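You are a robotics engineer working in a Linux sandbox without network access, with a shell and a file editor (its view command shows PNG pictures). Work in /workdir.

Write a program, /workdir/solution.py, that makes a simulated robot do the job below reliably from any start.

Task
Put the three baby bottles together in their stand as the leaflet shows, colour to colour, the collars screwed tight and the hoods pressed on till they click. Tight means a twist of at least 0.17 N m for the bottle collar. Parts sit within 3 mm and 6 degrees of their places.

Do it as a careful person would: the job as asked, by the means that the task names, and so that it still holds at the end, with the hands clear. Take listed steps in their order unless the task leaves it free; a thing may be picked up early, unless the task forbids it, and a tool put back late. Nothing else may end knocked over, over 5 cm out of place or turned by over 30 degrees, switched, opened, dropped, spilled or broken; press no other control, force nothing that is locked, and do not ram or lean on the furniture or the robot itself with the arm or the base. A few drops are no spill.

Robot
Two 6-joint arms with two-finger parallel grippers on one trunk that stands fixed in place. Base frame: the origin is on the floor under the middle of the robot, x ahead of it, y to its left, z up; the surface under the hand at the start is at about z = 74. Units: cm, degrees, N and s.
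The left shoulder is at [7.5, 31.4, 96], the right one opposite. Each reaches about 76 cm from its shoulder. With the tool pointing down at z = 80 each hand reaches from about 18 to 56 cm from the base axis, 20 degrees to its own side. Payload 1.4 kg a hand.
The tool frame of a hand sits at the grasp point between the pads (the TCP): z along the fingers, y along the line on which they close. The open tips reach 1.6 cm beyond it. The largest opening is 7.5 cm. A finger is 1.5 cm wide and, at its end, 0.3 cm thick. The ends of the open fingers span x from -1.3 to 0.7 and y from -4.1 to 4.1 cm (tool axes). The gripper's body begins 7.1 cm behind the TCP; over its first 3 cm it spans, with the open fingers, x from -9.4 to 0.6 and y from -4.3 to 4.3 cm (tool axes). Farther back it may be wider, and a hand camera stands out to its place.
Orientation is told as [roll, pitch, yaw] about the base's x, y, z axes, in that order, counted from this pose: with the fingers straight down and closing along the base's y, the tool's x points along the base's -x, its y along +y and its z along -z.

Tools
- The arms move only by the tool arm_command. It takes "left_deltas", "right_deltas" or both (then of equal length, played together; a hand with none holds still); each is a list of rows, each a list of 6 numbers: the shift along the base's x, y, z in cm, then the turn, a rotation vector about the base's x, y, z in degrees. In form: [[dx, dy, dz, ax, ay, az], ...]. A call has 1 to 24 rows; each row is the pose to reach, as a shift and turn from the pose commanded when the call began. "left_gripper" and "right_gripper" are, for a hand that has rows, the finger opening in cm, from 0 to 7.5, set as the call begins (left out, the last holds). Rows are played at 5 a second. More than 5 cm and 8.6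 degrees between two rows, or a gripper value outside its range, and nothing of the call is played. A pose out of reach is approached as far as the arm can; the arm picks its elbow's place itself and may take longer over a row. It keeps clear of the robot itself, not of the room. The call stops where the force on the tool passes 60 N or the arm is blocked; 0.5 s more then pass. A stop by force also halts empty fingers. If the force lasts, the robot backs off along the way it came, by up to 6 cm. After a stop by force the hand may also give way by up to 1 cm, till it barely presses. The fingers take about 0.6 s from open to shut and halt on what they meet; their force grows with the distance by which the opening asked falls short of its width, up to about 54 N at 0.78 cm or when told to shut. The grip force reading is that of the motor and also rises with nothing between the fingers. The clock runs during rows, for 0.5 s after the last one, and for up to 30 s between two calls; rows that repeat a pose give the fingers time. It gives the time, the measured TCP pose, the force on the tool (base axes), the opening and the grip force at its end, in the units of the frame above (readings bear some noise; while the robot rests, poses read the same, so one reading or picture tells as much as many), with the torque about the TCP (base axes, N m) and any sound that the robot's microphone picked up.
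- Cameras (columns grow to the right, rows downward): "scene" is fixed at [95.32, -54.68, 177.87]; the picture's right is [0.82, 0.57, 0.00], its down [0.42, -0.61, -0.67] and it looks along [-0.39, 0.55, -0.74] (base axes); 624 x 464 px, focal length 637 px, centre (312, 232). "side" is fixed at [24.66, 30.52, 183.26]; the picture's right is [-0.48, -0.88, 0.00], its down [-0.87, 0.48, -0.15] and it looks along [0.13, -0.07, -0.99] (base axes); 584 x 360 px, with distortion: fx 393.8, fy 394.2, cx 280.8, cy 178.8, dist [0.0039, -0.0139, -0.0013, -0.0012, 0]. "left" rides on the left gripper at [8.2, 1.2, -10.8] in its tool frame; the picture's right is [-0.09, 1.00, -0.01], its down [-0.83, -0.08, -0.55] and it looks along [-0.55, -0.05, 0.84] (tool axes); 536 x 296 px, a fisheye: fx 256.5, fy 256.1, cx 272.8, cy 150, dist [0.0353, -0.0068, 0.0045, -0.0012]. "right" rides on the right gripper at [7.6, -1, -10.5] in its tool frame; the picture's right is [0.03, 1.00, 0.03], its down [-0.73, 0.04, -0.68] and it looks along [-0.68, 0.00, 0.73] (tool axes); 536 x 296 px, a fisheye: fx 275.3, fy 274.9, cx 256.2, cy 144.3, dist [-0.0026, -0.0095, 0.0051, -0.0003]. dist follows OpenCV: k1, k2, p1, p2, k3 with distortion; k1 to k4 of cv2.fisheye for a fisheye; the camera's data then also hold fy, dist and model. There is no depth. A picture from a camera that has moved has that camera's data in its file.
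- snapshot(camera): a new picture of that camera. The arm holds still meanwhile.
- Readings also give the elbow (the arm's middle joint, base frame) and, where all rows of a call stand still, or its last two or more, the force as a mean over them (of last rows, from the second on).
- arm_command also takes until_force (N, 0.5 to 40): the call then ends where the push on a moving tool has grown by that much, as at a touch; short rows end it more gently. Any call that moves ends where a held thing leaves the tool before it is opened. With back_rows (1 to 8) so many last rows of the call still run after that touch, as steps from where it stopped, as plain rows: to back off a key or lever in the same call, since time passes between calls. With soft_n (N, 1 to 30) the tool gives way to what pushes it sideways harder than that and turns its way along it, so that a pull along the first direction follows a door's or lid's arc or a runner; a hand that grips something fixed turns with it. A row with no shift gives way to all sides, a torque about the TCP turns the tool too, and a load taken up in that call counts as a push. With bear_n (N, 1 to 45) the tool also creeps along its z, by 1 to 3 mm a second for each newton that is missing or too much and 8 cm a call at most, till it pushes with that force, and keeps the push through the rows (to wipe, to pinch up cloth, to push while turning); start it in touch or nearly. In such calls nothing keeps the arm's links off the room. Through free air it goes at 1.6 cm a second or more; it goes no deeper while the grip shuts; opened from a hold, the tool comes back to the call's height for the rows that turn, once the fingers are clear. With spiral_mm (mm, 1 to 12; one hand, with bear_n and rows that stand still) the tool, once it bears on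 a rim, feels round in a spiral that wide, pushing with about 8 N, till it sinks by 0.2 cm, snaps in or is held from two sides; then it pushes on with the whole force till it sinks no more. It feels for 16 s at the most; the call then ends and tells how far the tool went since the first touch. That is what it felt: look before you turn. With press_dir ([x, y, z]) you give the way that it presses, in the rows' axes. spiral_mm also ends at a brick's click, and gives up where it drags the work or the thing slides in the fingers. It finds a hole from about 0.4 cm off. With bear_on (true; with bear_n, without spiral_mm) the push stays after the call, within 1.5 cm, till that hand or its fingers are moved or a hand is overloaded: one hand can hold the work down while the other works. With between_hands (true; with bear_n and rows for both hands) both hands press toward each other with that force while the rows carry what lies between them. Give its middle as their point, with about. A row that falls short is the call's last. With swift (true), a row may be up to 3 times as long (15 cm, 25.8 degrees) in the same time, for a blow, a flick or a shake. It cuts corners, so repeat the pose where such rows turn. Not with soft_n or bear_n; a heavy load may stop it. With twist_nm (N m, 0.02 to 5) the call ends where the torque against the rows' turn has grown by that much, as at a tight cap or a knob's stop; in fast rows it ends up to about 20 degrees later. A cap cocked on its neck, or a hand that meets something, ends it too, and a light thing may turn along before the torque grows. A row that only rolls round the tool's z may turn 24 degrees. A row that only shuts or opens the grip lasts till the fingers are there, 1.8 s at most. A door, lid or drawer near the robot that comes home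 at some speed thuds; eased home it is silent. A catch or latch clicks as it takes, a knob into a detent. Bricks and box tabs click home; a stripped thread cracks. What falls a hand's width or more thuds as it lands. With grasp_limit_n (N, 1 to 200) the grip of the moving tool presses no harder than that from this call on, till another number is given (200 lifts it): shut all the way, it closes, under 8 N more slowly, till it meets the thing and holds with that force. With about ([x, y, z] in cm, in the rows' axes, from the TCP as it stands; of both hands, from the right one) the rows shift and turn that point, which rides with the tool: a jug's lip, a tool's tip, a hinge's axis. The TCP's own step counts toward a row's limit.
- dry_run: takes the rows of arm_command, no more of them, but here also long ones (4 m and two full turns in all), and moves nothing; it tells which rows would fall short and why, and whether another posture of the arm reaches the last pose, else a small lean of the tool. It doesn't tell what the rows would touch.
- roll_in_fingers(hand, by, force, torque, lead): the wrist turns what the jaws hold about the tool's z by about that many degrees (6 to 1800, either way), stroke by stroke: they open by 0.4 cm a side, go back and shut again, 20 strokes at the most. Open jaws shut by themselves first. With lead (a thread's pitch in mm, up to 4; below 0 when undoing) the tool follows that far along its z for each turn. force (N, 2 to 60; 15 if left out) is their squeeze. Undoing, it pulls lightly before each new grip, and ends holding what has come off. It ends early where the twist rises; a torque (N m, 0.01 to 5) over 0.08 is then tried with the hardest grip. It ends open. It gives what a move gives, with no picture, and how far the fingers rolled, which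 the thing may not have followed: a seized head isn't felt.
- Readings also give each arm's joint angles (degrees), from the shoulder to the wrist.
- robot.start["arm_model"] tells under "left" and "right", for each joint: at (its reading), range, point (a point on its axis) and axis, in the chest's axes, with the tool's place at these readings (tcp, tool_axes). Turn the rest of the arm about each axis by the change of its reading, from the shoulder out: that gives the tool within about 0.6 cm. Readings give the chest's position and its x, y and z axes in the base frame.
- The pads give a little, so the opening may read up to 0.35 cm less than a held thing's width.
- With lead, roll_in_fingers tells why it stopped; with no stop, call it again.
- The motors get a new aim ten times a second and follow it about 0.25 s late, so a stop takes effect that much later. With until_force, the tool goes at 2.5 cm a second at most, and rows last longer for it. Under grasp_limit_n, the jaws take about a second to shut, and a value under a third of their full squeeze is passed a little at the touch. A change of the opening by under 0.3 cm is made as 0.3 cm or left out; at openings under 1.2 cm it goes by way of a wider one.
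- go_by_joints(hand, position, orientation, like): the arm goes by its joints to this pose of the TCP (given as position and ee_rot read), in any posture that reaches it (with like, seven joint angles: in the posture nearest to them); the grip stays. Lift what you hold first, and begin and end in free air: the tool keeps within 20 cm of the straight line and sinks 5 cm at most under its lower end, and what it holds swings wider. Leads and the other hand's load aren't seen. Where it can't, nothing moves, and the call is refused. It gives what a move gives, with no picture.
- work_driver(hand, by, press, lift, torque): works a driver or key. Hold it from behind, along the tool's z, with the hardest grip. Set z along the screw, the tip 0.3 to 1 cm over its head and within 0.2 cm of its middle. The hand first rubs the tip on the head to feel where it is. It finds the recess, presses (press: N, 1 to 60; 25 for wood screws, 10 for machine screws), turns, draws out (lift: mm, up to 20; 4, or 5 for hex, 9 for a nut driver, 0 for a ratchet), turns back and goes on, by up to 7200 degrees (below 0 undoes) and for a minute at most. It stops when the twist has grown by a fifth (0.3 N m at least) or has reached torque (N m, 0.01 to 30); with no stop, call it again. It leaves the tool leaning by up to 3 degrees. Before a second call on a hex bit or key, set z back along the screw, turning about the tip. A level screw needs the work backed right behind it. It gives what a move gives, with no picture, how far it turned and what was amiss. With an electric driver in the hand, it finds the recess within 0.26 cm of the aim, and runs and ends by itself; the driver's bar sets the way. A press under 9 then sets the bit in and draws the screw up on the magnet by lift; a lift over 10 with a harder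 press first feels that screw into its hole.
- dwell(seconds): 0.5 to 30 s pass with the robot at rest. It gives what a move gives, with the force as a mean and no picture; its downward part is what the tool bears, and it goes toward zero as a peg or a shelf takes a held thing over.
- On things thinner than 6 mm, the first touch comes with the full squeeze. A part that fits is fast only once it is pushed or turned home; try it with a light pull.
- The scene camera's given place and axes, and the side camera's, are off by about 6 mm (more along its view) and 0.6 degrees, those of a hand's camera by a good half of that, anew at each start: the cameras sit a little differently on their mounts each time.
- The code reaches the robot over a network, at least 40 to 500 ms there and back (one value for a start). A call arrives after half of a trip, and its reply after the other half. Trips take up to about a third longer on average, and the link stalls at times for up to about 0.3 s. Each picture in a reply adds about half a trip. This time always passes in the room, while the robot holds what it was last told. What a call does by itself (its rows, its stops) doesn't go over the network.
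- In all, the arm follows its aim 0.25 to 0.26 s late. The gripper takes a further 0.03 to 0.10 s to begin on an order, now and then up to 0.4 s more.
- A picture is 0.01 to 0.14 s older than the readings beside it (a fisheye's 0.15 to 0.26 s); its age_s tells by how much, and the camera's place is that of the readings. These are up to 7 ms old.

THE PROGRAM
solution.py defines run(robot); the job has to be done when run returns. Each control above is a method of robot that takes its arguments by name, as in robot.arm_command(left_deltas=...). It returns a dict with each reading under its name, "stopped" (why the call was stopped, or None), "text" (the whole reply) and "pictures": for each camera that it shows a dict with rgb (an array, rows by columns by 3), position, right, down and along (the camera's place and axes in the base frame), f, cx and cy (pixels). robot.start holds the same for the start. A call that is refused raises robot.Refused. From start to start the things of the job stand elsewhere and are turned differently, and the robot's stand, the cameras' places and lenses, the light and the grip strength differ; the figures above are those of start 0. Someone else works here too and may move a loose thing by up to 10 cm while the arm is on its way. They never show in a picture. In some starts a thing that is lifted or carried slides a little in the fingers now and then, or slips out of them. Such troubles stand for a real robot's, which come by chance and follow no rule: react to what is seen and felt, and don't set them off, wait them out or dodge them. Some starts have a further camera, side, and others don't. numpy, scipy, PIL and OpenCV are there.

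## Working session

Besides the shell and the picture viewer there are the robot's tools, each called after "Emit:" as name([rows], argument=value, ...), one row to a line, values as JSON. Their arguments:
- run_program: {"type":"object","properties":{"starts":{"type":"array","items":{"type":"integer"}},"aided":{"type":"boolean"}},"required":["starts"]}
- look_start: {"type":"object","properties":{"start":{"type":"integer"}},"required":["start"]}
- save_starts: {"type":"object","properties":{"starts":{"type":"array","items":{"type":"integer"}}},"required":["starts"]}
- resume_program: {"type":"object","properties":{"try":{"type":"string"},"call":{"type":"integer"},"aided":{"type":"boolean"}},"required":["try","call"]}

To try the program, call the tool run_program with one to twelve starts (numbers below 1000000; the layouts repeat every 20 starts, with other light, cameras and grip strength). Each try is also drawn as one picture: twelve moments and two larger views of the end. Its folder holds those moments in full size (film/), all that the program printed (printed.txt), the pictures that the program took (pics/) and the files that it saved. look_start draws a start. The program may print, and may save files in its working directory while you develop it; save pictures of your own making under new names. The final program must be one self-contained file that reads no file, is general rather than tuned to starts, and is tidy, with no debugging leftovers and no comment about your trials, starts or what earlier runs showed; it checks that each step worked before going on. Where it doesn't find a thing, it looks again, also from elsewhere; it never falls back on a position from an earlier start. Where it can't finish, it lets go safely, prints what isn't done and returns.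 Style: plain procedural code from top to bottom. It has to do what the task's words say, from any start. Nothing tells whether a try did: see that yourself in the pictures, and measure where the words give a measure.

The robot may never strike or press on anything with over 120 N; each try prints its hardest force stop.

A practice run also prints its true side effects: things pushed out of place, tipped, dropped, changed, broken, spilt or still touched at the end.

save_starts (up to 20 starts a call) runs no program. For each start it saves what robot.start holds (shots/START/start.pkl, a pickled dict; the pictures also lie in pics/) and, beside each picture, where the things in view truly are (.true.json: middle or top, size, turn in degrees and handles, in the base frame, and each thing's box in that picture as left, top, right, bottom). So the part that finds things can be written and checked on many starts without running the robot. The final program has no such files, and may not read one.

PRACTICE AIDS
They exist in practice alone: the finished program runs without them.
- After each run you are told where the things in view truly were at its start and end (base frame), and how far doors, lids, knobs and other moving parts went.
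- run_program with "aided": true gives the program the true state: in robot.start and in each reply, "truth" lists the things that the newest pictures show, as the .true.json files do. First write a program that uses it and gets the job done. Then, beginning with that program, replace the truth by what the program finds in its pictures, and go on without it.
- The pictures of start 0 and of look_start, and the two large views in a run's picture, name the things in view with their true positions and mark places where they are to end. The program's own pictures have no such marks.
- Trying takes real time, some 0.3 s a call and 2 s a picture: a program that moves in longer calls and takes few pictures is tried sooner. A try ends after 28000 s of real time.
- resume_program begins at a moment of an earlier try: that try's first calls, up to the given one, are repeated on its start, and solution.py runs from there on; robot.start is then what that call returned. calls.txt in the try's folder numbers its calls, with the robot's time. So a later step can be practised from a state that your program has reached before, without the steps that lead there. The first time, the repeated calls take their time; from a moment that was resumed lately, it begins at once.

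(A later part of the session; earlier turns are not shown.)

```bash
cd /workdir && cat src/d_see.py
```

```text
# ================================================================ pictures

def project(shot, points):
    """Pixels of points given in a hand camera's frame."""
    radius = np.hypot(points[..., 0], points[..., 1]) + 1e-9
    angle = np.arctan2(radius, points[..., 2])
    scale = angle * np.polyval(np.r_[shot["dist"][::-1], 1], angle ** 2) / radius
    return points[..., :2] * scale[..., None] * [shot["f"], shot["fy"]] + [shot["cx"], shot["cy"]]


def rays(shot, pixels):
    """Unit rays of pixels, in a hand camera's frame."""
    plane = (np.asarray(pixels, float) - [shot["cx"], shot["cy"]]) / [shot["f"], shot["fy"]]
    bent = np.linalg.norm(plane, axis=-1, keepdims=True) + 1e-9
    angle = bent
    for _ in range(5):
        angle = bent / np.polyval(np.r_[shot["dist"][::-1], 1], angle ** 2)
    return np.concatenate([plane / bent * np.sin(angle), np.cos(angle)], axis=-1)


def sample(image, pixels):
    flat = pixels.astype(np.float32).reshape(len(pixels), -1, 2)
    values = cv2.remap(image, flat[..., 0], flat[..., 1], cv2.INTER_LINEAR,
                       borderMode=cv2.BORDER_REPLICATE)
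    return values.reshape(pixels.shape[:-1] + image.shape[2:])


def picture_pose(picture):
    u, _, v = np.linalg.svd(np.c_[picture["right"], picture["down"], picture["along"]])
    return np.array(picture["position"], float), u @ v


def take_shot(hand):
    """A picture of a hand's camera, with the arm's state when it was taken."""
    arm = ARM[hand]
    shot = dict(LINK["robot"].snapshot(camera=hand)["pictures"][hand])
    place, axes = picture_pose(shot)
    tool = axes @ arm["mount"][1].T
    q = inverse(hand, place - tool @ arm["mount"][0], tool)
    q = arm["q"] if q is None else q
    shot.update(hand=hand, q=q, torques=weight_torques(hand, q), play=arm["play"].copy(),
                opening=jaw_width(hand))
    return develop(shot)


def develop(shot):
    """Add the colour and edge images that the fits work on."""
    lab = cv2.cvtColor(shot["rgb"].astype(np.float32) / 255, cv2.COLOR_RGB2Lab)
    smooth = cv2.GaussianBlur(lab * np.float32([0.8, 1, 1]), (0, 0), 0.7)
    gx = cv2.Scharr(smooth, cv2.CV_32F, 1, 0) / 32
    gy = cv2.Scharr(smooth, cv2.CV_32F, 0, 1) / 32
    xx, yy, xy = (gx * gx).sum(2), (gy * gy).sum(2), (gx * gy).sum(2)
    grain = cv2.GaussianBlur(np.dstack([xx - yy, 2 * xy]) / (xx + yy + 4)[..., None], (0, 0), 0.8)
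    shot.update(lab=lab, smooth=smooth, grain=grain, free=free_view(shot))
    return shot


def camera_pose(shot, holder=None, cal=None):
    """The camera's place and axes: in the table frame, or in its own hand's if that is the holder."""
    arm = ARM[shot["hand"]]
    cal = arm["cal"] if cal is None else cal
    place = arm["mount"][0] + cal[MOUNT][:3]
    axes = turn(cal[MOUNT][3:]) @ arm["mount"][1]
    if holder:
        return place, axes
    point, tool = true_hand(shot["hand"], cal, shot["q"], shot["torques"], shot["play"])
    return point + tool @ place, tool @ axes


def camera_jacobian(shot, holder):
    """Shift and turn of the camera per unit of each calibration value."""
    key = ("jacobian", holder)
    if key not in shot:
        cal = ARM[shot["hand"]]["cal"]
        place, axes = camera_pose(shot, holder)
        columns = []
        for change in np.eye(len(cal)) * 1e-4:
            new_place, new_axes = camera_pose(shot, holder, cal + change)
            spin = new_axes @ axes.T
            columns.append(np.r_[new_place - place, spin[2, 1], spin[0, 2], spin[1, 0]] / 1e-4)
        shot[key] = np.array(columns).T
    return shot[key]


def free_view(shot):
    """Where the picture is not taken up by the hand itself."""
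    place, axes = camera_pose(shot, shot["hand"])
    taken = np.zeros(shot["rgb"].shape[:2], np.uint8)
    for corners in hand_hulls(shot["opening"]):
        share = np.linspace(0, 1, 9)[:, None, None, None]
        points = (corners[:, None] * share + corners[None] * (1 - share)).reshape(-1, 3)
        pixels = np.round(project(shot, (points - place) @ axes)).astype(np.int32)
        cv2.fillConvexPoly(taken, cv2.convexHull(pixels), 1)
    taken = cv2.dilate(taken, np.ones((5, 5), np.uint8))
    taken[:4] = taken[-4:] = taken[:, :4] = taken[:, -4:] = 1
    return taken == 0


def hand_hulls(opening):
    """Corners of the fingers' sections and of the gripper's body, in the tool frame."""
    hulls = []
    for side, pair in itertools.product((-1, 1), zip(FINGER, FINGER[1:])):
        hulls.append(np.array([[x, side * (opening / 2 + y), z] for z, far, *faces in pair
                               for x in (FINGER_BACK, far) for y in faces]))
    wide = max(opening / 2 + FINGER[-1, 3], 4.3)
    return hulls + [np.array(list(itertools.product((-9.4, FINGER_BACK), (-wide, wide), (-11, -6.1))))]


# ================================================================ outlines of the parts

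def circle(radius, height, step):
    """Points of a level circle, their tangents and their outward directions."""
    count = max(12, int(2 * np.pi * radius / step))
    angles = (np.arange(count) + 0.5) * 2 * np.pi / count
    out = np.c_[np.cos(angles), np.sin(angles), np.zeros(count)]
    return out * radius + height * UP, np.cross(UP, out), out


def hidden_by(profile, points, eye, grow):
    """Which points a round part hides from the eye; all in that part's frame."""
    low, high = profile[:, 1].min(), profile[:, 1].max()
    reach = np.hypot(profile[:, 0].max(), (high - low) / 2)
    towards = eye - points
    distance = np.linalg.norm(towards, axis=1, keepdims=True)
    towards = towards / distance
    nearest = ((UP * (low + high) / 2 - points) * towards).sum(1, keepdims=True)
    along = np.clip(nearest + np.linspace(-reach, reach, int(reach * 12)), 0.05, distance)
    probes = points[:, None] + along[..., None] * towards[:, None]
    wall = np.interp(probes[..., 2], profile[1:-1, 1], profile[1:-1, 0])
    return ((probes[..., 2] > low - grow) & (probes[..., 2] < high + grow)
            & (np.hypot(probes[..., 0], probes[..., 1]) < wall + grow)).any(1)


def round_outline(kind, eye, step):
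    """Points, tangents and outward normals of the edges that the eye sees on a round part."""
    profile = PROFILE[kind]
    edges = np.diff(profile, axis=0)
    normals = unit(np.c_[edges[:, 1], -edges[:, 0]])
    away, side = np.hypot(eye[0], eye[1]) + 1e-9, np.arctan2(eye[1], eye[0])
    pieces = []
    for k, ((radius, height), edge, normal) in enumerate(zip(profile, edges, normals)):
        cosine = (radius * normal[0] - normal[1] * (eye[2] - height)) / (normal[0] * away + 1e-9)
        if abs(cosine) < 1:
            for angle in (side + np.arccos(cosine), side - np.arccos(cosine)):
                out = np.array([np.cos(angle), np.sin(angle), 0])
                start, run = radius * out + height * UP, edge[0] * out + edge[1] * UP
                count = int(np.linalg.norm(np.cross(run, unit(eye - start))) / step + 0.5)
                share = (np.arange(count)[:, None] + 0.5) / max(count, 1)
                pieces.append((start + share * run, np.tile(unit(run), (count, 1)),
                               np.tile(normal[0] * out + normal[1] * UP, (count, 1))))
        if k and edges[k - 1, 0] * edge[1] > edges[k - 1, 1] * edge[0]:
            points, tangents, out = circle(radius, height, step)
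            below, above = (n[0] * out + n[1] * UP for n in (normals[k - 1], normal))
            a, b = (((eye - points) * n).sum(1, keepdims=True) for n in (below, above))
            rim = (a * b < 0)[:, 0]
            pieces.append((points[rim], tangents[rim], unit(below * abs(b) + above * abs(a))[rim]))
    for radius, height, on_top in MARKINGS[kind]:
        points, tangents, out = circle(radius, height, step)
        shown = (unit(eye - points) * (UP if on_top else out)).sum(1) > 0.2
        pieces.append((points[shown], tangents[shown], out[shown]))
    points, tangents, out = (np.concatenate(column) for column in zip(*pieces))
    shown = ~hidden_by(profile, points, eye, -0.05)
    return points[shown], tangents[shown], out[shown]


def stand_outline(eye, step):
    """The rims of the stand's holes and its outline."""
    pieces = []
    for k in (-1, 0, 1):
        points, tangents, out = circle(HOLE_RADIUS, STAND_SIZE[2], step)
        pieces.append((points + [k * HOLE_PITCH, 0, 0], tangents, out))
    for axis, sign in itertools.product((0, 1), (-1, 1)):
        out, along = sign * np.eye(3)[axis], np.eye(3)[1 - axis]
        places = np.arange(0.4 - STAND_SIZE[1 - axis], STAND_SIZE[1 - axis] - 0.3, 1.5 * step)[:, None]
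        height = 0 if eye @ out > STAND_SIZE[axis] else STAND_SIZE[2]
        pieces.append((out * STAND_SIZE[axis] + places * along + height * UP,
                       np.tile(along, (len(places), 1)), np.tile(out, (len(places), 1))))
    return [np.concatenate(column) for column in zip(*pieces)]


def finger_outline(opening):
    """The outer edge, the tip and the inner edge of both open fingers, in the tool frame."""
    pieces = []
    for side in (-1, 1):
        outer = [[FINGER_BACK, side * (opening / 2 + y), z] for z, _, _, y in FINGER[:5]]
        inner = [[far, side * (opening / 2 + y), z] for z, far, y, _ in FINGER[:4]]
        tip = [FINGER_BACK, side * opening / 2, FINGER[0, 0]]
        for line, out in ((outer, side), ([tip] + inner, -side)):
            for start, end in zip(np.array(line), np.array(line[1:])):
                count = max(1, int(np.linalg.norm(end - start) / 0.15))
                share = (np.arange(count)[:, None] + 0.5) / count
                pieces.append((start + share * (end - start), np.tile(unit(end - start), (count, 1)),
                               np.tile([0.0, out, 0.0], (count, 1))))
    return [np.concatenate(column) for column in zip(*pieces)]


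def seen_from(shot, thing):
    """A thing's origin and axes in the camera's frame; the jaws may have squashed the axes."""
    place, axes = camera_pose(shot, thing["holder"])
    squash = np.diag([1, thing.get("squash", 1), 1])
    return axes.T @ (thing["at"] - place), axes.T @ squash @ thing["axes"]


def in_sight(shot, things):
    """The things that could show in this picture, each with its pose in the camera's frame."""
    return [(thing, *seen_from(shot, thing)) for thing in things
            if thing["shown"] and thing["holder"] in (None, shot["hand"])]


def visible_edges(shot, thing, origin, axes, others):
    """A thing's unhidden edges in the camera's frame, and the share of its outline that they are."""
    eye = -np.linalg.solve(axes, origin)
    step = 2.5 * np.linalg.norm(origin + 2 * axes[:, 2]) / shot["f"]
    points, tangents, out = (stand_outline(eye, step) if thing["kind"] == "stand"
                             else round_outline(thing["kind"], eye, step))
    shown = points[:, 2] >= thing["sunk"]
    total = max(shown.sum(), 1)
    points, tangents, out = points @ axes.T + origin, tangents @ axes.T, out @ axes.T
    pixels = np.clip(np.round(project(shot, points)), 0, np.array(shot["free"].shape[::-1]) - 1).astype(int)
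    shown &= shot["free"][pixels[:, 1], pixels[:, 0]] & (unit(points)[:, 2] > 0.52)
    for other, other_origin, other_axes in others:
        if other is thing or other["kind"] == "stand" or not shown.any():
            continue
        profile = PROFILE[other["kind"]]
        middle = other_origin + other_axes[:, 2] * (profile[0, 1] + profile[-1, 1]) / 2
        near = shown & (np.linalg.norm(np.cross(unit(points), middle), axis=1) < np.ptp(profile[:, 1]) / 2 + 3)
        if near.any():
            into = np.linalg.inv(other_axes)
            shown[near] = ~hidden_by(profile, (points[near] - other_origin) @ into.T, -into @ other_origin, 0.1)
    return points[shown], tangents[shown], out[shown], shown.sum() / total


# ================================================================ fitting outlines to pictures

def edge_pixels(shot, points, tangents, out):
    """Pixels of edge points, the edges' outward normals, and the pixels moved per cm."""
    pixels = project(shot, points)
    slopes = (project(shot, points[:, None] + np.eye(3) * 1e-3) - pixels[:, None]) / 1e-3
    normals = unit(np.einsum("nij,ni->nj", slopes, tangents)[:, ::-1] * [1, -1])
    across = np.einsum("nij,nj->ni", slopes, normals)
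    sign = np.where((across * out).sum(1) < 0, -1, 1)[:, None]
    return pixels, normals * sign, across * sign


def best_shift(shot, pixels, normals, spread):
    """The shift of an outline, within its expected spread, that lays it best on the picture's edges."""
    reach = int(min(3 * np.sqrt(np.linalg.eigvalsh(spread)[1]) + 1, 36))
    stride = 1 + reach // 14
    grid = np.arange(-(reach // stride), reach // stride + 1) * stride
    shifts = np.stack(np.meshgrid(grid, grid), -1).reshape(-1, 2)
    some = slice(None, None, 1 + len(pixels) // 90)
    nx, ny = normals[some].T
    grain = sample(shot["grain"], pixels[some, None] + shifts)
    score = np.einsum("nsk,kn->s", grain, np.array([nx * nx - ny * ny, 2 * nx * ny])) / len(nx)
    unlikely = np.einsum("si,ij,sj->s", shifts, np.linalg.inv(spread + np.eye(2)), shifts)
    return shifts[np.argmax(score - 0.012 * unlikely)]


def find_edges(shot, pixels, normals, reach):
    """Along each normal: the offset of the likeliest edge and its weight."""
    offsets = np.arange(-reach - 1, reach + 1.01, 0.5)
    values = sample(shot["smooth"], pixels[:, None] + offsets[:, None] * normals[:, None])
    slope = np.linalg.norm(values[:, 2:] - values[:, :-2], axis=2)
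    before, middle, after, offsets = slope[:, :-2], slope[:, 1:-1], slope[:, 2:], offsets[2:-2]
    merit = np.where((middle >= before) & (middle > after), middle * np.exp(-0.5 * (offsets / reach) ** 2), 0)
    best = (np.arange(len(pixels)), merit.argmax(1))
    bend = np.minimum((before - 2 * middle + after)[best], -1e-6)
    strength = middle[best] * (merit[best] > 0)
    return (offsets[best[1]] + np.clip(0.25 * (before - after)[best] / bend, -0.5, 0.5),
            strength ** 2 / (strength ** 2 + 6))


def fit_edges(shot, edges, origin, cov):
    """Fit edges to the picture, given the covariance of their shift and turn about origin.

    Gives that shift and turn, the information on it, and the share of the edges that matched.
    """
    points, tangents, out = edges
    prior = np.linalg.inv(cov + np.eye(6) * 1e-9)
    arms = points - origin
    centre = points.mean(0)
    slopes = (project(shot, centre + np.eye(3) * 1e-3) - project(shot, centre)).T / 1e-3
    lever = slopes @ np.c_[np.eye(3), np.cross(np.eye(3), centre - origin).T]
    trust = min(1.0, 30 / len(points)) / 0.35 ** 2
    change = np.zeros(6)
    pixels, normals, _ = edge_pixels(shot, points, tangents, out)
    spread = lever @ cov @ lever.T
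    if np.trace(spread) > 0.7:
        shift = best_shift(shot, pixels, normals, spread)
        change = cov @ lever.T @ np.linalg.solve(spread + 0.1 * np.eye(2), shift)
    for reach in (3.0, 2.5, 2.0, 1.5) if np.trace(spread) > 0.7 else (2.0, 1.5):
        spin = turn(change[3:]).T
        pixels, normals, across = edge_pixels(shot, origin + change[:3] + arms @ spin, tangents @ spin, out @ spin)
        miss, weight = find_edges(shot, pixels, normals, reach)
        rows = np.c_[across, np.cross(arms @ spin, across)]
        step = np.zeros(6)
        for _ in range(3):
            robust = trust * weight / (1 + ((miss - rows @ step) / (0.35 * reach)) ** 2)
            information = rows.T @ (rows * robust[:, None])
            step = np.linalg.solve(information + prior, rows.T @ (robust * miss) - prior @ change)
        change = change + step
    nx, ny = normals.T
    grain = sample(shot["grain"], pixels)
    aligned = grain[:, 0] * (nx * nx - ny * ny) + grain[:, 1] * 2 * nx * ny
    match = np.mean((np.abs(miss - rows @ step) < 0.9) & (aligned > 0.15))
    return change, information, match


# ================================================================ the estimate

def new_rows(count):
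    size = len(BELIEF["cov"])
    BELIEF["cov"] = np.pad(BELIEF["cov"], (0, count))
    return np.arange(size, size + count)


def forget(rows, deviations):
    """Make these values independent of all else, and uncertain by so much."""
    cov = BELIEF["cov"]
    cov[rows] = 0
    cov[:, rows] = 0
    cov[rows, rows] = np.square(deviations)


def put_thing(thing, at, axes, deviations, holder=None):
    """Say where a thing is taken to be: on the table's frame, or riding in a hand's."""
    if "index" not in thing:
        thing["index"] = new_rows(6)
        THINGS.append(thing)
    thing.update(at=np.array(at, float), axes=axes, holder=holder, shown=True, squash=1)
    forget(thing["index"], deviations)


def sensitivity(shot, thing):
    """The rows of the estimate that a thing's look depends on, and how it moves with them."""
    place, axes = camera_pose(shot, thing["holder"])
    camera = camera_jacobian(shot, thing["holder"])
    moved = np.vstack([camera[:3] + np.cross(camera[3:].T, thing["at"] - place).T, camera[3:]])
    rows, slopes = ARM[shot["hand"]]["index"], -moved
    if "index" in thing:
        rows, slopes = np.r_[rows, thing["index"]], np.c_[slopes, np.eye(6)]
    return rows, np.kron(np.eye(2), axes.T) @ slopes


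def absorb(rows, slopes, change, information):
    """Kalman update of arms and things with one fitted outline."""
    cov = BELIEF["cov"]
    link = cov[:, rows] @ slopes.T
    spread = slopes @ link[rows] + np.eye(6) * 1e-9
    step = link @ np.linalg.solve(spread, change)
    cov -= link @ np.linalg.solve(np.eye(6) + information @ spread, information) @ link.T
    cov[:] = (cov + cov.T) / 2
    for arm in ARM.values():
        arm["cal"] += step[arm["index"]]
    for thing in THINGS:
        part = step[thing["index"]]
        thing["at"] = thing["at"] + part[:3]
        thing["axes"] = turn(part[3:]) @ thing["axes"]


def observe(shot, thing):
    """Fit one thing and learn from it. True if it is there, False if not, None if it is out of view."""
    origin, axes = seen_from(shot, thing)
    if unit(origin + 2 * axes[:, 2])[2] < 0.3:
        return None
    *edges, share = visible_edges(shot, thing, origin, axes, in_sight(shot, THINGS))
    if len(edges[0]) < 14 or share < 0.25:
        return None
    rows, slopes = sensitivity(shot, thing)
    cov = slopes @ BELIEF["cov"][np.ix_(rows, rows)] @ slopes.T
    change, information, match = fit_edges(shot, edges, origin, cov)
    thing["match"] = match
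    if match < (0.45 if thing["kind"] == "bottle" else 0.55):
        return False if share > 0.5 else None
    absorb(rows, slopes, change, information * (0.3 if thing["kind"] == "bottle" else 1))
    return True


def observe_fingers(shot):
    """Learn how the camera sits on the hand from where the open fingers show."""
    fingers = {"at": np.zeros(3), "axes": np.eye(3), "holder": shot["hand"]}
    origin, axes = seen_from(shot, fingers)
    points, tangents, out = (column @ axes.T for column in finger_outline(shot["opening"]))
    rows, slopes = sensitivity(shot, fingers)
    cov = slopes @ BELIEF["cov"][np.ix_(rows, rows)] @ slopes.T
    fits = []
    for depth in (0, -1, 1, -2, 2):
        shift = unit(origin) * depth * np.sqrt(unit(origin) @ cov[:3, :3] @ unit(origin))
        change, information, match = fit_edges(shot, (points + origin + shift, tangents, out), origin + shift, cov)
        fits.append((match, change + np.r_[shift, 0, 0, 0], information))
    match, change, information = max(fits, key=lambda fit: fit[0])
    if match > 0.7:
        absorb(rows, slopes, change, information)
        shot["free"] = free_view(shot)
    return match


def look(hand, shot=None):
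    """Take a picture and bring the estimate up to date with it."""
    shot = shot or take_shot(hand)
    order = sorted(in_sight(shot, THINGS), key=lambda seen: (
        seen[0]["kind"] == "bottle", np.trace(BELIEF["cov"][np.ix_(seen[0]["index"], seen[0]["index"])]) > 0.1,
        seen[0]["kind"] != "stand", np.linalg.norm(seen[1])))
    for thing in THINGS:
        thing["seen"] = None
    for thing, _, _ in order:
        thing["seen"] = observe(shot, thing)
    return shot


def begin(robot):
    """Set up the arms' state from the first reading."""
    start = robot.start
    LINK.update(robot=robot)
    ARM.clear()
    THINGS.clear()
    BELIEF["cov"] = np.zeros((0, 0))
    for hand in HANDS:
        point = np.array(start[hand + "_position"], float)
        tool = Rotation.from_euler("xyz", start[hand + "_ee_rot"], degrees=True).as_matrix() @ TOOL_DOWN
        place, axes = picture_pose(start["pictures"][hand])
        q = inverse(hand, point, tool)
        ARM[hand] = {"q": q, "aim": q, "play": np.zeros(6), "cal": CALIBRATION.copy(),
                     "index": new_rows(len(CALIBRATION)),
                     "mount": (tool.T @ (place - point), tool.T @ axes)}
    doubt_arms()
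    take_reading(start)


def doubt_arms():
    """Give the calibration its first uncertainty; the table's height is shared by both arms."""
    for arm in ARM.values():
        forget(arm["index"], CALIBRATION_SD)
    heights = [arm["index"][2] for arm in ARM.values()]
    BELIEF["cov"][np.ix_(heights, heights)] += 0.8 ** 2
```

```bash
cd /workdir && cat dev/mk.sh dev/hooks.py dev/x.py dev/ck.py; ls dev runs
```

```text
#!/bin/bash
cd /workdir; cat src/[a-y]_*.py dev/hooks.py "$@" > solution.py; python3 -c "import ast;ast.parse(open('solution.py').read())"
# ---------------- dev hooks
import pickle, time, os
np.set_printoptions(precision=2,suppress=True,linewidth=200)
KIND={'bottle collar':'collar','bottle hood':'hood','latex teat':'teat','vent tube':'vent','vented baby bottle':'bottle','bottle stand':'stand'}
DEV=dict(n=0,tape=[],k=0)
def log(*a):
    with open('log.txt','a') as f: print('[%d %.0f]'%(DEV['n'],LINK['now']['t'] if 'now' in LINK else 0),*a,file=f)
def extra(S):
    return [l for l in S['text'].split('\n') if not any(l.startswith(k) for k in ('t:','left_','right_','chest','left joints','right joints'))]
class Tap:
    def __init__(s,r): s._r=r; s.start=r.start; s.Refused=r.Refused; DEV['truth']=r.start.get('truth'); DEV['tape'].append(('start',{},r.start))
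    def __getattr__(s,name):
        def f(**k):
            r=getattr(s._r,name)(**k); DEV['n']+=1
            if name!='dry_run': DEV['tape'].append((name,k,r))
            if r.get('truth'): DEV['truth']=r['truth']
            if name!='snapshot' and (r.get('stopped') or extra(r)): log('   !!',name,r.get('stopped'),extra(r))
            return r
        return f
def save(): pickle.dump(DEV['tape'],open('tape.pkl','wb'))
def truth_things():
    T=[t for t in DEV['truth'] if t['name'] in KIND]; z0=[t for t in T if t['name']=='bottle stand'][0]['foot_top_z'][0]; DEV['z0']=z0; cnt={}
    for i,t in enumerate(T):
        k=KIND[t['name']]; cnt[k]=cnt.get(k,-1)+1
        th=dict(kind=k,colour=COLOURS[cnt[k]],sunk=0 if k=='vent' else -99,ti=i)
        put_thing(th,np.r_[t['centre'][:2],RACK_HEIGHT if k=='vent' else 0],about(2,np.radians(t['yaw'])) if k=='stand' else np.eye(3),[.05,.05,.1 if k=='vent' else .01,.002,.002,.01 if k=='stand' else 0])
def tr(th):
    t=DEV['truth'][th['ti']]; return '%s %s true %s yaw %s tilt %s ft %s'%(th['colour'],th['kind'],np.array(t['centre'])-[0,0,DEV['z0']],t['yaw'],t['tilt'],np.array(t['foot_top_z'])-DEV['z0'])
def get(kind,colour=None): return [t for t in THINGS if t['kind']==kind and colour in (None,t['colour'])][0]
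def state(h):
    p,R=hand_pose(h); n=LINK['now']
    return '%s tcp %s zax %s F %s M %s w %.2f g %.1f lag %s'%(h,p,R[:,2],n[h+'_force'],n[h+'_moment'],n[h+'_gripper_width'],n[h+'_grip_force'],np.degrees(ARM[h]['aim']-ARM[h]['q']))
def overlay(shot,tag='',sc=2,write=True):
    im=cv2.resize(shot['rgb'][...,::-1],None,fx=sc,fy=sc,interpolation=cv2.INTER_CUBIC); S=in_sight(shot,THINGS)
    for th,o,a in S:
        if unit(o+2*a[:,2])[2]<.3: continue
        for u in project(shot,visible_edges(shot,th,o,a,S)[0]): cv2.circle(im,tuple(np.round((u+.5)*sc-.5).astype(int)),0 if sc<3 else 1,{True:(0,0,255),False:(255,0,255),None:(255,255,0)}[th.get('seen')],-1)
    cs,_=cv2.findContours(cv2.resize((~shot['free']).astype(np.uint8),None,fx=sc,fy=sc),cv2.RETR_LIST,cv2.CHAIN_APPROX_NONE); cv2.drawContours(im,cs,-1,(0,160,0),1)
    if write:
        os.makedirs('ov',exist_ok=True); cv2.imwrite('ov/%04d_%s_%s.jpg'%(DEV['n'],shot['hand'],tag),im,[cv2.IMWRITE_JPEG_QUALITY,92])
    return im
def see(h,tag=''):
    s=look(h); overlay(s,tag); log('see',h,tag,' '.join('%s%s:%s%.2f'%(t['colour'][0],t['kind'][:3],'' if t['seen'] else 'X',t['match']) for t in THINGS if t['seen'] is not None)); return s
def T(h,p,pitch,dyaw=0): return tool_axes(bearing(h,p)+np.radians(dyaw),np.radians(pitch))
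def gop(h,p,pitch,dyaw=0,**k): p=np.array(p,float); return go(h,p,T(h,p,pitch,dyaw),**k)

def start(robot):
    if 'STATE' in globals():
        import base64,zlib
        A,Th,B,D=pickle.loads(zlib.decompress(base64.b64decode(STATE))); ARM.update(A); THINGS.extend(Th); BELIEF.update(B); DEV.update(D)
        LINK['robot']=Tap(robot); take_reading(robot.start); DEV['truth']=DEV['truth'] or D['truth']; return
    begin(Tap(robot)); truth_things()
    for h in HANDS: s=take_shot(h); log('fingers',observe_fingers(s))
def hole(i):
    s=get('stand'); k=(i-1)*(1 if s['axes'][1,0]<0 else -1); return s['at']+s['axes'][:,0]*k*HOLE_PITCH+HOLE_FLOOR*UP
def rise(h,z,**k):
    p,R=hand_pose(h); p=p.copy(); p[2]=z; return go(h,p,R,**k)
def xpick(h,th,pitch,dyaw=0,lift=3,travel=22):
    k=th['kind']; yaw=bearing(h,th['at'])+np.radians(dyaw); pitch=np.radians(pitch)
    top=PROFILE[k][:,1].max()-GRIP[k][0]+1.0
    p,R=grasp_pose(k,th['at'],yaw,pitch)
    go(h,np.r_[p[:2],max(travel,p[2]+top)],R,opening=GRIP[k][2]); see(h,k+'_over')
    p,R=grasp_pose(k,th['at'],yaw,pitch); go(h,p+top*UP,R); see(h,k+'_pre')
    p,R=grasp_pose(k,th['at'],yaw,pitch); go(h,p+top*UP,R,within=.2); go(h,p,R,speed=1.5,within=.1); see(h,k+'_at'); log('at',hand_pose(h)[0]-p,state(h),tr(th))
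    set_jaws(h,2.35 if k=='teat' else 0,GRIP[k][3],rows=9); log('shut',state(h),tr(th))
    hold(h,th); th['sunk']=-99; th['squash']=min(1,jaw_width(h)/GRIP[k][1]) if k in('teat',) else 1; log('held',th['at'],th['axes'][:,2]); see(h,k+'_shut'); log('held',th['at'],th['axes'][:,2])
    go(h,p+lift*UP,R,speed=1.5); see(h,k+'_lift'); log('held',th['at'],th['axes'][:,2],'world',world_pose(th)[0],tr(th),state(h))
def xplace(h,th,seat,pitch,heights,dyaw=0,travel=None):
    k=th['kind']; yaw=bearing(h,seat())+np.radians(dyaw); pitch=np.radians(pitch)
    if travel: go(h,*carry_pose(th,np.r_[seat()[:2],travel],yaw,pitch)); see(h,k+'_travel')
    for i,z in enumerate(heights):
        go(h,*carry_pose(th,seat()+z*UP,yaw,pitch),speed=1.5,within=.07 if i<2 else None,lever=th['at']); see(h,k+'_z%.1f'%z)
        a,A=world_pose(th); log('z',z,'est',a-seat(),A[:,2],'in hand',th['at'],th['axes'][:,2],'\n      ',tr(th),'seat',seat(),'\n      ',state(h))
def xfree(h,th,seat,up=5):
    k=th['kind']; set_jaws(h,GRIP[k][2],rows=5); log('open',tr(th),state(h))
    put_thing(th,seat(),np.eye(3),[.1,.1,.15,.02,.02,0]); see(h,k+'_open')
    rise(h,hand_pose(h)[0][2]+up,speed=1.5); see(h,k+'_free'); log('free',th['at'],th['axes'][:,2],tr(th),tr(get('stand')))
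def pushed(h,q,force,torque=(0,0,0)): return q+jacobian(h,q).T@np.r_[force,torque]/STIFFNESS
def arc(h,centre,degrees,step=6):
    p,R=hand_pose(h); n=max(1,int(np.ceil(abs(degrees)/step)))
    return [joints_for(h,centre+about(2,a)@(p-centre),about(2,a)@R) for a in np.radians(np.linspace(0,degrees,n+1)[1:])]
def sh(th):
    t=DEV['truth'][th['ti']]; return '%s %s y%d t%d'%(th['kind'],np.array(t['centre'])-[0,0,DEV['z0']],t['yaw'],t['tilt'])
def hyaw(h): R=hand_pose(h)[1]; return np.degrees(np.arctan2(-R[0,1],R[1,1]))
# usage: ck.py RUN CALL -> tmp/state.py (the program's state after that call)
import sys,pickle,zlib,base64,os
run=os.path.abspath(sys.argv[1]); N=int(sys.argv[2]); tape=pickle.load(open(run+'/tape.pkl','rb')); ns={'__name__':'sol'}
exec(open(run+'/solution.py').read(),ns); it=iter(tape[1:])
class Stop(BaseException): pass
class R:
    start=tape[0][2]; Refused=type('Refused',(Exception,),{})
    def __getattr__(s,name):
        def f(**k):
            if ns['DEV']['n']>=N: raise Stop
            n,_,r=next(it); assert n==name,(n,name); return r
        return f
ns['log']=lambda *a:None; ns['save']=lambda:None; ns['overlay']=lambda *a,**k:None
try: ns['run'](R())
except Stop: pass
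D={k:v for k,v in ns['DEV'].items() if k!='tape'}; B={k:v for k,v in ns['BELIEF'].items() if k!='shots'}
open('/workdir/tmp/state.py','w').write('STATE=%r\n'%base64.b64encode(zlib.compress(pickle.dumps((ns['ARM'],ns['THINGS'],B,D)))).decode()); print('state at',ns['DEV']['n'],ns['LINK']['now']['t'])
dev:
aims.py
ba0.py
base0.py
base1.py
ck.py
core.py
e1.py
e2.py
e3.py
e4.py
e5.py
e6.py
e7.py
e8.py
fing.py
fing2.py
gt.py
hooks.py
kerr.py
kerr2.py
kin.py
mk.sh
mont.py
replay.py
stiff.py
unwrap.py
vis0.py
x.py

runs:
002_start14
003_start0
004_start0
004_start1
004_start5
005_start15
006_start10
006_start17
006_start3
006_start7
007_start0
008_start0
009_start0
010_start0
011_start0
012_start0
013_start0
014_start0
```

```bash
cd /workdir && cat dev/e5.py dev/e6.py dev/e7.py dev/e8.py; cat runs/014_start0/log.txt | cut -c1-260 | tail -60; ls shots/0 shots/0/*; cat shots/0/pics/*scene*.true.json | head -c 2500
```

```text
def run(robot):
  try:
    start(robot); h='left'
    b=get('bottle','green'); v=get('vent','green'); t=get('teat','yellow'); c=get('collar','green')
    def rep(tag): log(tag,'yaw %.1f'%hyaw(h),sh(c),sh(b),sh(t),'\n     ',state(h))
    for stroke in range(4):
        ctr=np.r_[b['at'][:2],0]
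        for k in range(3):
            ctr=np.r_[world_pose(c)[0][:2],0]
            play_aims(h,[pushed(h,q,[0,0,-8]) for q in arc(h,ctr,-30)],0,grasp_limit_n=40); rep('turn')
        see(h,'turned')
        play_aims(h,[ARM[h]['q']]*4,6.0); rep('open')
        a,A=world_pose(c); put_thing(c,a,np.eye(3),[.15,.15,.15,.02,.02,0]); see(h,'open'); log('est',c['at'],c['axes'][:,2])
        yaw=np.radians(hyaw(h)+90)
        follow(h,arc(h,np.r_[c['at'][:2],0],90)); see(h,'back'); p,R=grasp_pose('collar',c['at'],yaw,0.03); go(h,p,R,within=.1)
        set_jaws(h,0,40,rows=6); hold(h,c); see(h,'shut'); rep('shut')
    log('DONE')
  finally: save()
def run(robot):
  try:
    start(robot); h='left'
    b=get('bottle','green'); v=get('vent','green'); t=get('teat','yellow'); c=get('collar','green')
    def rep(tag): log(tag,'yaw %.1f'%hyaw(h),sh(c),sh(b),state(h)[37:].split(']',1)[1])
    t['shown']=False
    for stroke,F in enumerate((8,8,8,15,25,35)):
        for k in range(4):
            ctr=np.r_[world_pose(c)[0][:2],0]
            play_aims(h,[pushed(h,q,[0,0,-F]) for q in arc(h,ctr,-25)],0,grasp_limit_n=200); rep('turn F%d'%F)
        play_aims(h,[ARM[h]['q']]*2); play_aims(h,[ARM[h]['q']]*4,6.0)
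        a,A=world_pose(c); put_thing(c,a,np.eye(3),[.15,.15,.15,.02,.02,0]); put_thing(b,hole(0),np.eye(3),[.06,.06,.03,.02,.02,0]); see(h,'open'); log('est',c['at'],c['axes'][:,2],sh(c))
        yaw=np.radians(50)
        follow(h,arc(h,np.r_[c['at'][:2],0],50-hyaw(h))); see(h,'back'); p,R=grasp_pose('collar',c['at'],yaw,0.0); go(h,p,R,within=.1)
        set_jaws(h,0,200,rows=6); hold(h,c)
    log('DONE')
  finally: save()
def run(robot):
  try:
    start(robot); h='left'
    b=get('bottle','green'); v=get('vent','green'); t=get('teat','yellow'); c=get('collar','green'); s=get('stand')
    def rep(tag):
        T=DEV['truth']; log(tag,'yaw %.1f'%hyaw(h),'rel',(T[c['ti']]['yaw']-T[b['ti']]['yaw'])%360,sh(c),sh(b)[-10:],sh(s)[5:],state(h)[37:].split(']',1)[1])
    for F in ([0,0,-25],[0,0,-35],[0,0,-45],[0,-3,-15],[0,-6,-15],[0,-9,-15]):
        yaw=np.radians(45)
        follow(h,arc(h,np.r_[c['at'][:2],0],45-hyaw(h))); see(h,'back'); p,R=grasp_pose('collar',c['at'],yaw,0.08); go(h,p,R,within=.1)
        set_jaws(h,0,200,rows=6); hold(h,c); ctr=np.r_[world_pose(c)[0][:2],0]
        path=arc(h,ctr,-72)
        play_aims(h,in_rows(h,[pushed(h,ARM[h]['q'],F)],.7)); rep('press %s'%F)
        for k in range(3):
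            part=[pushed(h,q,F) for q in path[4*k:4*k+4]]
            play_aims(h,in_rows(h,part+part[-1:]*2,2)); rep('   turn')
        play_aims(h,in_rows(h,[ARM[h]['q']],1)); play_aims(h,[ARM[h]['q']]*4,6.0); rep('   open')
        a,A=world_pose(c); put_thing(c,np.r_[a[:2],11.6],np.eye(3),[.15,.15,.15,.02,.02,0]); put_thing(b,hole(0),np.eye(3),[.06,.06,.03,.02,.02,0]); see(h,'open')
    log('DONE')
  finally: save()
def run(robot):
  try:
    start(robot); h='left'
    b=get('bottle','green'); v=get('vent','green'); t=get('teat','yellow'); c=get('collar','green'); s=get('stand')
    def rep(tag):
        T=DEV['truth']; log(tag,'yaw %.1f'%hyaw(h),'rel',(T[c['ti']]['yaw']-T[b['ti']]['yaw'])%360,sh(c)[7:],sh(b)[-10:],sh(s)[5:],state(h)[37:].split(']',1)[1])
    for F,M in (([0,0,-2],[0,0,0]),([0,-3,-5],[.2,0,0]),([0,-5,-5],[.4,0,0]),([0,-8,-8],[.6,0,0])):
        yaw=np.radians(35)
        follow(h,arc(h,np.r_[c['at'][:2],0],35-hyaw(h))); see(h,'back'); p,R=grasp_pose('collar',c['at'],yaw,0.08); go(h,p,R,within=.1)
        set_jaws(h,0,200,rows=6); hold(h,c)
        for k in range(2): play_aims(h,in_rows(h,[pushed(h,ARM[h]['q'],F,M)],.7)); rep('press %s %s'%(F,M))
        ctr=np.r_[world_pose(c)[0][:2],0]; path=arc(h,ctr,-60,2.51)
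        for k in range(6):
            part=[pushed(h,q,F,M) for q in path[4*k:4*k+4]]
            play_aims(h,in_rows(h,part+part[-1:]*2,2)); rep('   turn')
        play_aims(h,in_rows(h,[ARM[h]['q']],1)); play_aims(h,[ARM[h]['q']]*4,6.0); rep('   open')
        a,A=world_pose(c); put_thing(c,np.r_[a[:2],11.6],np.eye(3),[.15,.15,.15,.02,.02,0]); put_thing(b,hole(0),np.eye(3),[.06,.06,.03,.02,.02,0]); see(h,'open')
    log('DONE')
  finally: save()
[365 403] see left back gsta:1.00 gbot:0.90 ybot:0.97 yven:0.90 pven:0.72 gcol:0.67
[371 410] press [0, 0, -2] [0, 0, 0] yaw 34.8 rel 236.0 [42.1 37.6 12.7] y-94 t0 .9] y30 t0  [43.  29.2  1.7] y-83 t0  F [-2.6, -0.2, 1.3] M [-0.03, -0.05, 0.04] w 4.43 g 53.7 lag [-0.02  0.45  0.33 -0.32  0.03 -0.  ]
[372 411] press [0, 0, -2] [0, 0, 0] yaw 34.8 rel 236.0 [42.1 37.6 12.7] y-94 t0 .9] y30 t0  [43.  29.2  1.7] y-83 t0  F [1.1, -0.1, 0.8] M [-0.01, 0.05, 0.0] w 4.43 g 53.5 lag [-0.02  0.56  0.17 -0.08  0.26  0.  ]
[373 412]    turn yaw 25.7 rel 236.0 [41.9 37.8 12.7] y-103 t0 .9] y21 t0  [43.  29.2  1.7] y-83 t0  F [-3.7, 0.5, 0.8] M [0.0, -0.06, 0.02] w 4.43 g 54.7 lag [-0.17  0.71 -0.03 -0.18  0.03 -0.54]
[374 414]    turn yaw 15.5 rel 235.0 [41.9 37.7 12.7] y-114 t0 .9] y11 t0  [43.  29.2  1.7] y-83 t0  F [-1.6, -0.6, 0.8] M [-0.04, -0.01, 0.05] w 4.43 g 54.0 lag [-0.22  0.74 -0.06 -0.19  0.19 -0.39]
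[375 416]    turn yaw 5.5 rel 236.0 [41.9 37.8 12.7] y-123 t0 6.9] y1 t0  [43.  29.2  1.7] y-83 t0  F [-2.2, -0.3, 1.7] M [-0.03, 0.0, 0.05] w 4.43 g 53.9 lag [-0.14  0.72 -0.03 -0.25 -0.02 -0.45]
[376 418]    turn yaw -4.4 rel 236.0 [42.  37.8 12.7] y-133 t0 .9] y-9 t0  [43.  29.2  1.7] y-83 t0  F [-0.7, -0.3, 1.8] M [0.04, 0.01, 0.05] w 4.43 g 53.9 lag [-0.28  0.61  0.15 -0.21  0.17 -0.41]
[377 420]    turn yaw -14.0 rel 235.0 [42.1 37.8 12.7] y-143 t0 9] y-18 t0  [43.  29.2  1.7] y-83 t0  F [0.4, -0.3, 2.4] M [0.05, -0.03, 0.04] w 4.43 g 53.7 lag [-0.19  0.24  0.71 -0.49  0.   -0.88]
[378 422]    turn yaw -24.2 rel 236.0 [42.1 37.8 12.7] y-153 t0 9] y-29 t0  [43.  29.2  1.7] y-83 t0  F [1.3, 0.5, 2.6] M [0.01, -0.03, 0.07] w 4.43 g 54.7 lag [-0.16  0.21  0.76 -0.55 -0.04 -0.69]
[380 424]    open yaw -24.1 rel 236.0 [42.  37.8 12.7] y-153 t0 9] y-29 t0  [43.  29.2  1.7] y-83 t0  F [-0.4, 1.3, -0.4] M [0.03, -0.03, 0.01] w 6.03 g 0.1 lag [-0.04 -0.01  0.02 -0.   -0.   -0.06]
[381 424] see left open gsta:0.99 gbot:0.83 gtea:0.94 ptea:0.95 gcol:0.76 ghoo:0.94 ycol:0.90 yhoo:1.00 pcol:0.93 phoo:0.98
[383 427] see left back gsta:0.96 gbot:0.85 ybot:0.93 yven:0.88 pven:0.70 gcol:0.67
[388 433] press [0, -3, -5] [0.2, 0, 0] yaw 35.0 rel 235.0 [42.  37.7 12.7] y-154 t0 9] y-29 t0  [43.  29.2  1.7] y-83 t0  F [-3.0, 0.5, 4.0] M [0.19, -0.06, -0.05] w 4.45 g 54.1 lag [-0.43  1.1   0.83  0.1  -0.95  0.33]
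[389 434] press [0, -3, -5] [0.2, 0, 0] yaw 34.8 rel 235.0 [42.  37.7 12.7] y-154 t0 9] y-29 t0  [43.  29.2  1.7] y-83 t0  F [1.6, 1.8, 5.3] M [0.2, -0.01, 0.03] w 4.45 g 53.8 lag [-0.64  1.36  0.77  0.27 -1.2   0.56]
[390 435]    turn yaw 25.8 rel 235.0 [41.9 37.5 12.7] y-163 t0 9] y-38 t0  [43.  29.2  1.7] y-83 t0  F [-2.6, 1.0, 3.2] M [0.14, -0.03, 0.04] w 4.43 g 54.2 lag [-0.44  1.44  0.63 -0.15 -1.46 -0.5 ]
[391 437]    turn yaw 16.0 rel 235.0 [41.9 37.5 12.7] y-173 t0 9] y-48 t0  [43.  29.2  1.7] y-83 t0  F [-0.7, 1.2, 4.6] M [0.1, -0.01, 0.09] w 4.43 g 53.9 lag [-0.41  1.57  0.38  0.02 -1.57 -0.68]
[392 439]    turn yaw 5.4 rel 236.0 [41.9 37.5 12.7] y177 t0 9] y-59 t0  [43.  29.2  1.7] y-83 t0  F [0.3, 0.0, 4.0] M [0.19, -0.03, 0.08] w 4.43 g 54.2 lag [-0.38  1.52  0.45  0.01 -1.64 -0.08]
[393 441]    turn yaw -4.0 rel 235.0 [41.9 37.6 12.7] y167 t0 9] y-68 t0  [43.  29.2  1.7] y-83 t0  F [-1.0, -0.5, 4.8] M [0.16, -0.08, 0.05] w 4.43 g 54.3 lag [-0.54  1.42  0.61 -0.12 -1.73 -0.5 ]
[394 443]    turn yaw -14.2 rel 235.0 [42.1 37.6 12.7] y157 t0 9] y-78 t0  [43.  29.2  1.7] y-83 t0  F [1.0, 1.7, 4.7] M [0.11, -0.14, 0.03] w 4.43 g 53.9 lag [-0.4   1.08  1.1  -0.2  -2.12 -0.44]
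[395 444]    turn yaw -24.0 rel 235.0 [42.1 37.6 12.7] y147 t0 9] y-88 t0  [43.  29.2  1.7] y-83 t0  F [2.2, 1.5, 5.5] M [0.13, -0.14, 0.06] w 4.43 g 54.3 lag [-0.41  0.97  1.27 -0.21 -2.28 -0.65]
[397 447]    open yaw -23.9 rel 235.0 [42.1 37.7 12.7] y147 t0 9] y-88 t0  [43.  29.2  1.7] y-83 t0  F [1.2, 1.4, 0.8] M [0.02, 0.03, 0.03] w 6.03 g 0.1 lag [ 0.01  0.03 -0.02  0.04 -0.08 -0.01]
[398 447] see left open gsta:0.98 gbot:0.81 gtea:0.94 ptea:0.95 gcol:0.75 ghoo:0.95 ycol:0.88 yhoo:1.00 pcol:0.96 phoo:1.00
[400 450] see left back gsta:0.96 gbot:0.85 ybot:0.93 yven:0.88 pven:0.72 gcol:0.72
[409 459] press [0, -5, -5] [0.4, 0, 0] yaw 34.4 rel 236.0 [42.1 37.5 12.7] y147 t0 9] y-89 t0  [43.  29.2  1.7] y-83 t0  F [-1.6, 4.1, 5.4] M [0.12, -0.12, -0.08] w 4.45 g 53.7 lag [-0.9   1.18  0.99  0.45 -1.94  0.7 ]
[410 460] press [0, -5, -5] [0.4, 0, 0] yaw 34.2 rel 236.0 [42.1 37.4 12.7] y147 t1 9] y-89 t1  [43.  29.2  1.7] y-83 t0  F [-5.0, 2.3, 5.6] M [0.13, -0.15, 0.01] w 4.45 g 54.0 lag [-1.06  1.27  0.95  0.35 -2.16  0.77]
[411 462]    turn yaw 25.3 rel 236.0 [42.1 37.3 12.7] y138 t1 9] y-98 t1  [43.  29.2  1.7] y-83 t0  F [-0.6, 2.5, 4.7] M [0.18, -0.08, 0.1] w 4.45 g 53.7 lag [-0.79  1.43  0.8   0.47 -2.8  -0.4 ]
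[412 463]    turn yaw 15.2 rel 235.0 [42.1 37.3 12.7] y127 t1 ] y-108 t1  [43.  29.2  1.7] y-83 t0  F [-1.9, 2.6, 3.9] M [0.16, 0.0, 0.05] w 4.45 g 53.9 lag [-0.85  1.62  0.51  0.56 -2.91 -0.17]
[413 465]    turn yaw 5.1 rel 235.0 [42.1 37.3 12.7] y117 t1 ] y-118 t1  [43.  29.2  1.7] y-83 t0  F [-2.9, 2.6, 3.9] M [0.11, -0.05, 0.07] w 4.45 g 53.8 lag [-0.84  1.54  0.58  0.47 -3.07 -0.04]
[414 467]    turn yaw -4.8 rel 235.0 [42.1 37.3 12.7] y107 t1 ] y-128 t1  [43.  29.2  1.7] y-83 t0  F [1.1, 2.6, 3.7] M [0.22, -0.05, 0.06] w 4.45 g 53.9 lag [-0.89  1.31  0.93  0.14 -3.05 -0.07]
[415 469]    turn yaw -14.8 rel 235.0 [42.1 37.3 12.7] y97 t1 ] y-138 t1  [43.  29.2  1.7] y-83 t0  F [1.4, 2.6, 4.5] M [0.23, -0.08, 0.05] w 4.45 g 53.9 lag [-0.82  1.09  1.18 -0.04 -3.33 -0.16]
[416 471]    turn yaw -24.9 rel 235.0 [42.1 37.3 12.7] y87 t2 ] y-148 t2  [43.  29.2  1.7] y-83 t0  F [0.5, 2.9, 4.1] M [0.18, -0.06, 0.08] w 4.45 g 53.6 lag [-0.68  1.17  1.04  0.07 -3.63 -0.25]
[418 473]    open yaw -24.9 rel 236.0 [42.1 37.6 12.7] y88 t0 ] y-148 t0  [43.  29.2  1.7] y-83 t0  F [1.7, 0.3, -0.6] M [0.02, 0.01, 0.0] w 6.05 g 0.0 lag [-0.03 -0.04  0.02  0.02  0.    0.03]
[419 473] see left open gsta:1.00 gbot:0.82 ptea:0.95 gcol:0.69 ghoo:1.00 ycol:0.90 yhoo:1.00 pcol:0.96 phoo:1.00
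[421 476] see left back gsta:0.98 gbot:0.87 ybot:0.95 yven:0.88 pven:0.73 gcol:0.72
[425 482] press [0, -8, -8] [0.6, 0, 0] yaw 35.2 rel 236.0 [42.1 37.5 12.6] y88 t0 ] y-148 t0  [43.  29.2  1.7] y-83 t0  F [0.4, 5.2, 8.5] M [0.23, -0.07, 0.0] w 4.45 g 54.2 lag [-1.27  1.86  1.44  0.81 -2.98  0.88]
[426 483] press [0, -8, -8] [0.6, 0, 0] yaw 34.9 rel 235.0 [42.1 37.4 12.7] y87 t1 ] y-148 t1  [43.  29.2  1.7] y-83 t0  F [2.4, 5.5, 10.4] M [0.16, -0.07, -0.03] w 4.45 g 53.7 lag [-1.55  2.19  1.32  0.99 -3.82  1.21]
[427 485]    turn yaw 25.6 rel 235.0 [42.1 37.2 12.7] y78 t2 ] y-157 t2  [43.  29.2  1.7] y-83 t0  F [1.0, 3.8, 8.6] M [0.33, -0.05, 0.07] w 4.45 g 53.9 lag [-1.25  2.21  1.33  0.68 -4.64  0.21]
[428 486]    turn yaw 16.0 rel 236.0 [42.1 37.2 12.7] y69 t2 ] y-167 t2  [43.  29.2  1.7] y-83 t0  F [-1.4, 3.9, 8.2] M [0.29, -0.02, 0.08] w 4.45 g 54.1 lag [-1.19  2.31  1.16  0.64 -5.18 -0.13]
[429 488]    turn yaw 5.9 rel 235.0 [42.1 37.2 12.7] y58 t2 ] y-177 t2  [43.  29.2  1.7] y-83 t0  F [-3.5, 3.1, 6.7] M [0.32, -0.07, 0.07] w 4.45 g 53.5 lag [-1.33  2.16  1.35  0.35 -5.25  0.17]
[430 490]    turn yaw -4.2 rel 235.0 [42.1 37.1 12.7] y48 t2  ] y173 t2  [43.  29.2  1.7] y-83 t0  F [2.3, 4.3, 9.0] M [0.3, -0.06, 0.12] w 4.45 g 54.1 lag [-1.12  2.    1.54  0.24 -5.65  0.07]
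[431 492]    turn yaw -14.2 rel 235.0 [42.1 37.2 12.7] y38 t2  ] y163 t2  [43.  29.2  1.7] y-83 t0  F [-0.1, 4.8, 7.5] M [0.32, -0.04, 0.09] w 4.45 g 53.6 lag [-1.23  1.83  1.77 -0.01 -5.86  0.15]
[432 494]    turn yaw -24.1 rel 235.0 [42.1 37.2 12.7] y28 t2 9] y153 t2  [43.  29.2  1.7] y-83 t0  F [2.8, 3.3, 8.5] M [0.28, -0.06, 0.06] w 4.45 g 53.6 lag [-1.39  1.84  1.7   0.15 -5.94  0.02]
[434 497]    open yaw -24.1 rel 235.0 [41.9 37.6 12.7] y31 t0 9] y156 t0  [43.  29.2  1.7] y-83 t0  F [0.8, -0.2, 0.1] M [0.02, 0.0, -0.01] w 6.05 g 0.2 lag [-0.07  0.06  0.04 -0.08 -0.22  0.07]
[435 497] see left open gsta:1.00 gbot:0.84 ptea:0.95 gcol:0.72 ghoo:0.95 ycol:0.88 yhoo:1.00 pcol:0.96 phoo:1.00
[435 497] DONE
shots/0/start.pkl

shots/0:
pics
start.pkl

shots/0/pics:
000_left.json
000_left.png
000_left.true.json
000_right.json
000_right.png
000_right.true.json
000_scene.json
000_scene.png
000_scene.true.json
000_side.json
000_side.png
000_side.true.json
{"time_s": 0.0, "things": [{"name": "bottle stand", "centre": [43.0, 29.2, 75.7], "size": [27.0, 9.0, 3.4], "yaw": -83.0, "tilt": 0, "foot_top_z": [74.0, 77.4], "box": [280, 170, 372, 271]}, {"name": "vented baby bottle", "centre": [31.9, 44.2, 80.1], "size": [5.1, 5.1, 12.2], "yaw": -93.0, "tilt": 0, "foot_top_z": [74.0, 86.2], "box": [313, 124, 335, 174]}, {"name": "vent tube", "centre": [40.9, 52.7, 80.4], "size": [3.6, 3.6, 9.9], "yaw": 99.0, "tilt": 0, "foot_top_z": [75.5, 85.4], "box": [369, 124, 384, 136]}, {"name": "latex teat", "centre": [55.7, -3.7, 75.9], "size": [3.6, 3.6, 3.8], "yaw": -58.0, "tilt": 0, "foot_top_z": [74.0, 77.8], "box": [278, 342, 297, 363]}, {"name": "vented baby bottle", "centre": [29.1, 54.9, 80.1], "size": [5.1, 5.1, 12.2], "yaw": -68.0, "tilt": 0, "foot_top_z": [74.0, 86.2], "box": [328, 97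, 349, 147]}, {"name": "vent tube", "centre": [41.1, 59.2, 80.4], "size": [3.6, 3.6, 9.9], "yaw": 161.0, "tilt": 0, "foot_top_z": [75.5, 85.4], "box": [383, 111, 398, 146]}, {"name": "latex teat", "centre": [33.0, -2.4, 75.9], "size": [3.6, 3.6, 3.8], "yaw": -85.0, "tilt": 0, "foot_top_z": [74.0, 77.8], "box": [192, 282, 210, 302]}, {"name": "vented baby bottle", "centre": [25.9, 64.5, 80.1], "size": [5.1, 5.1, 12.2], "yaw": -68.0, "tilt": 0, "foot_top_z": [74.0, 86.2], "box": [338, 75, 359, 123]}, {"name": "vent tube", "centre": [41.3, 65.7, 80.4], "size": [3.6, 3.6, 9.9], "yaw": -18.0, "tilt": 0, "foot_top_z": [75.5, 85.4], "box": [397, 98, 412, 133]}, {"name": "latex teat", "centre": [50.0, 6.3, 75.9], "size": [3.6, 3.6, 3.8], "yaw": -71.0, "tilt": 0, "foot_top_z": [74.0, 77.8], "box": [285, 292, 303, 312]}, {"name": "bottle collar", "centre": [41.1, 8.1, 75.0], "size": [4.6, 4.6, 2.1], "yaw": -64.0, "tilt": 0, "foot_top_z": [74.0, 76.1], "box": [253, 266, 275, 288]}, {"name": "bottle hood", "centre": [58.0, -12.2, 76.4], "size": [4.6, 4.6, 4.8], "yaw": -104.0, "tilt": 0, "foot_top_z": [74.0, 78.8], "box": [257, 373, 283, 406]}, {"name": "bottle collar", "centre": [44.9, -4.2, 75.0], "size": [4.6, 4.6, 2.1], "yaw": -93.0, "tilt": 0, "foot_top_z": [74.0, 76.1], "box": [229, 314, 253, 339]}, {"name": "bottle hood", "centre": [49.3, -16.9, 76.4], "size": [4.6, 4.6, 4.8], "yaw": -123.0, "tilt": 0, "foot_top_z": [74.0, 78.8], "box": [202, 367, 229, 400]}, {"name": "bottle collar", "centre": [39.3, -14.4, 75.0], "size": [4.6, 4.6, 2.1], "yaw": -68.0, "tilt": 0, "foot_top_z": [74.0, 76.1], "box": [172, 337, 197, 362]}, {"name": "bottle hood
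```

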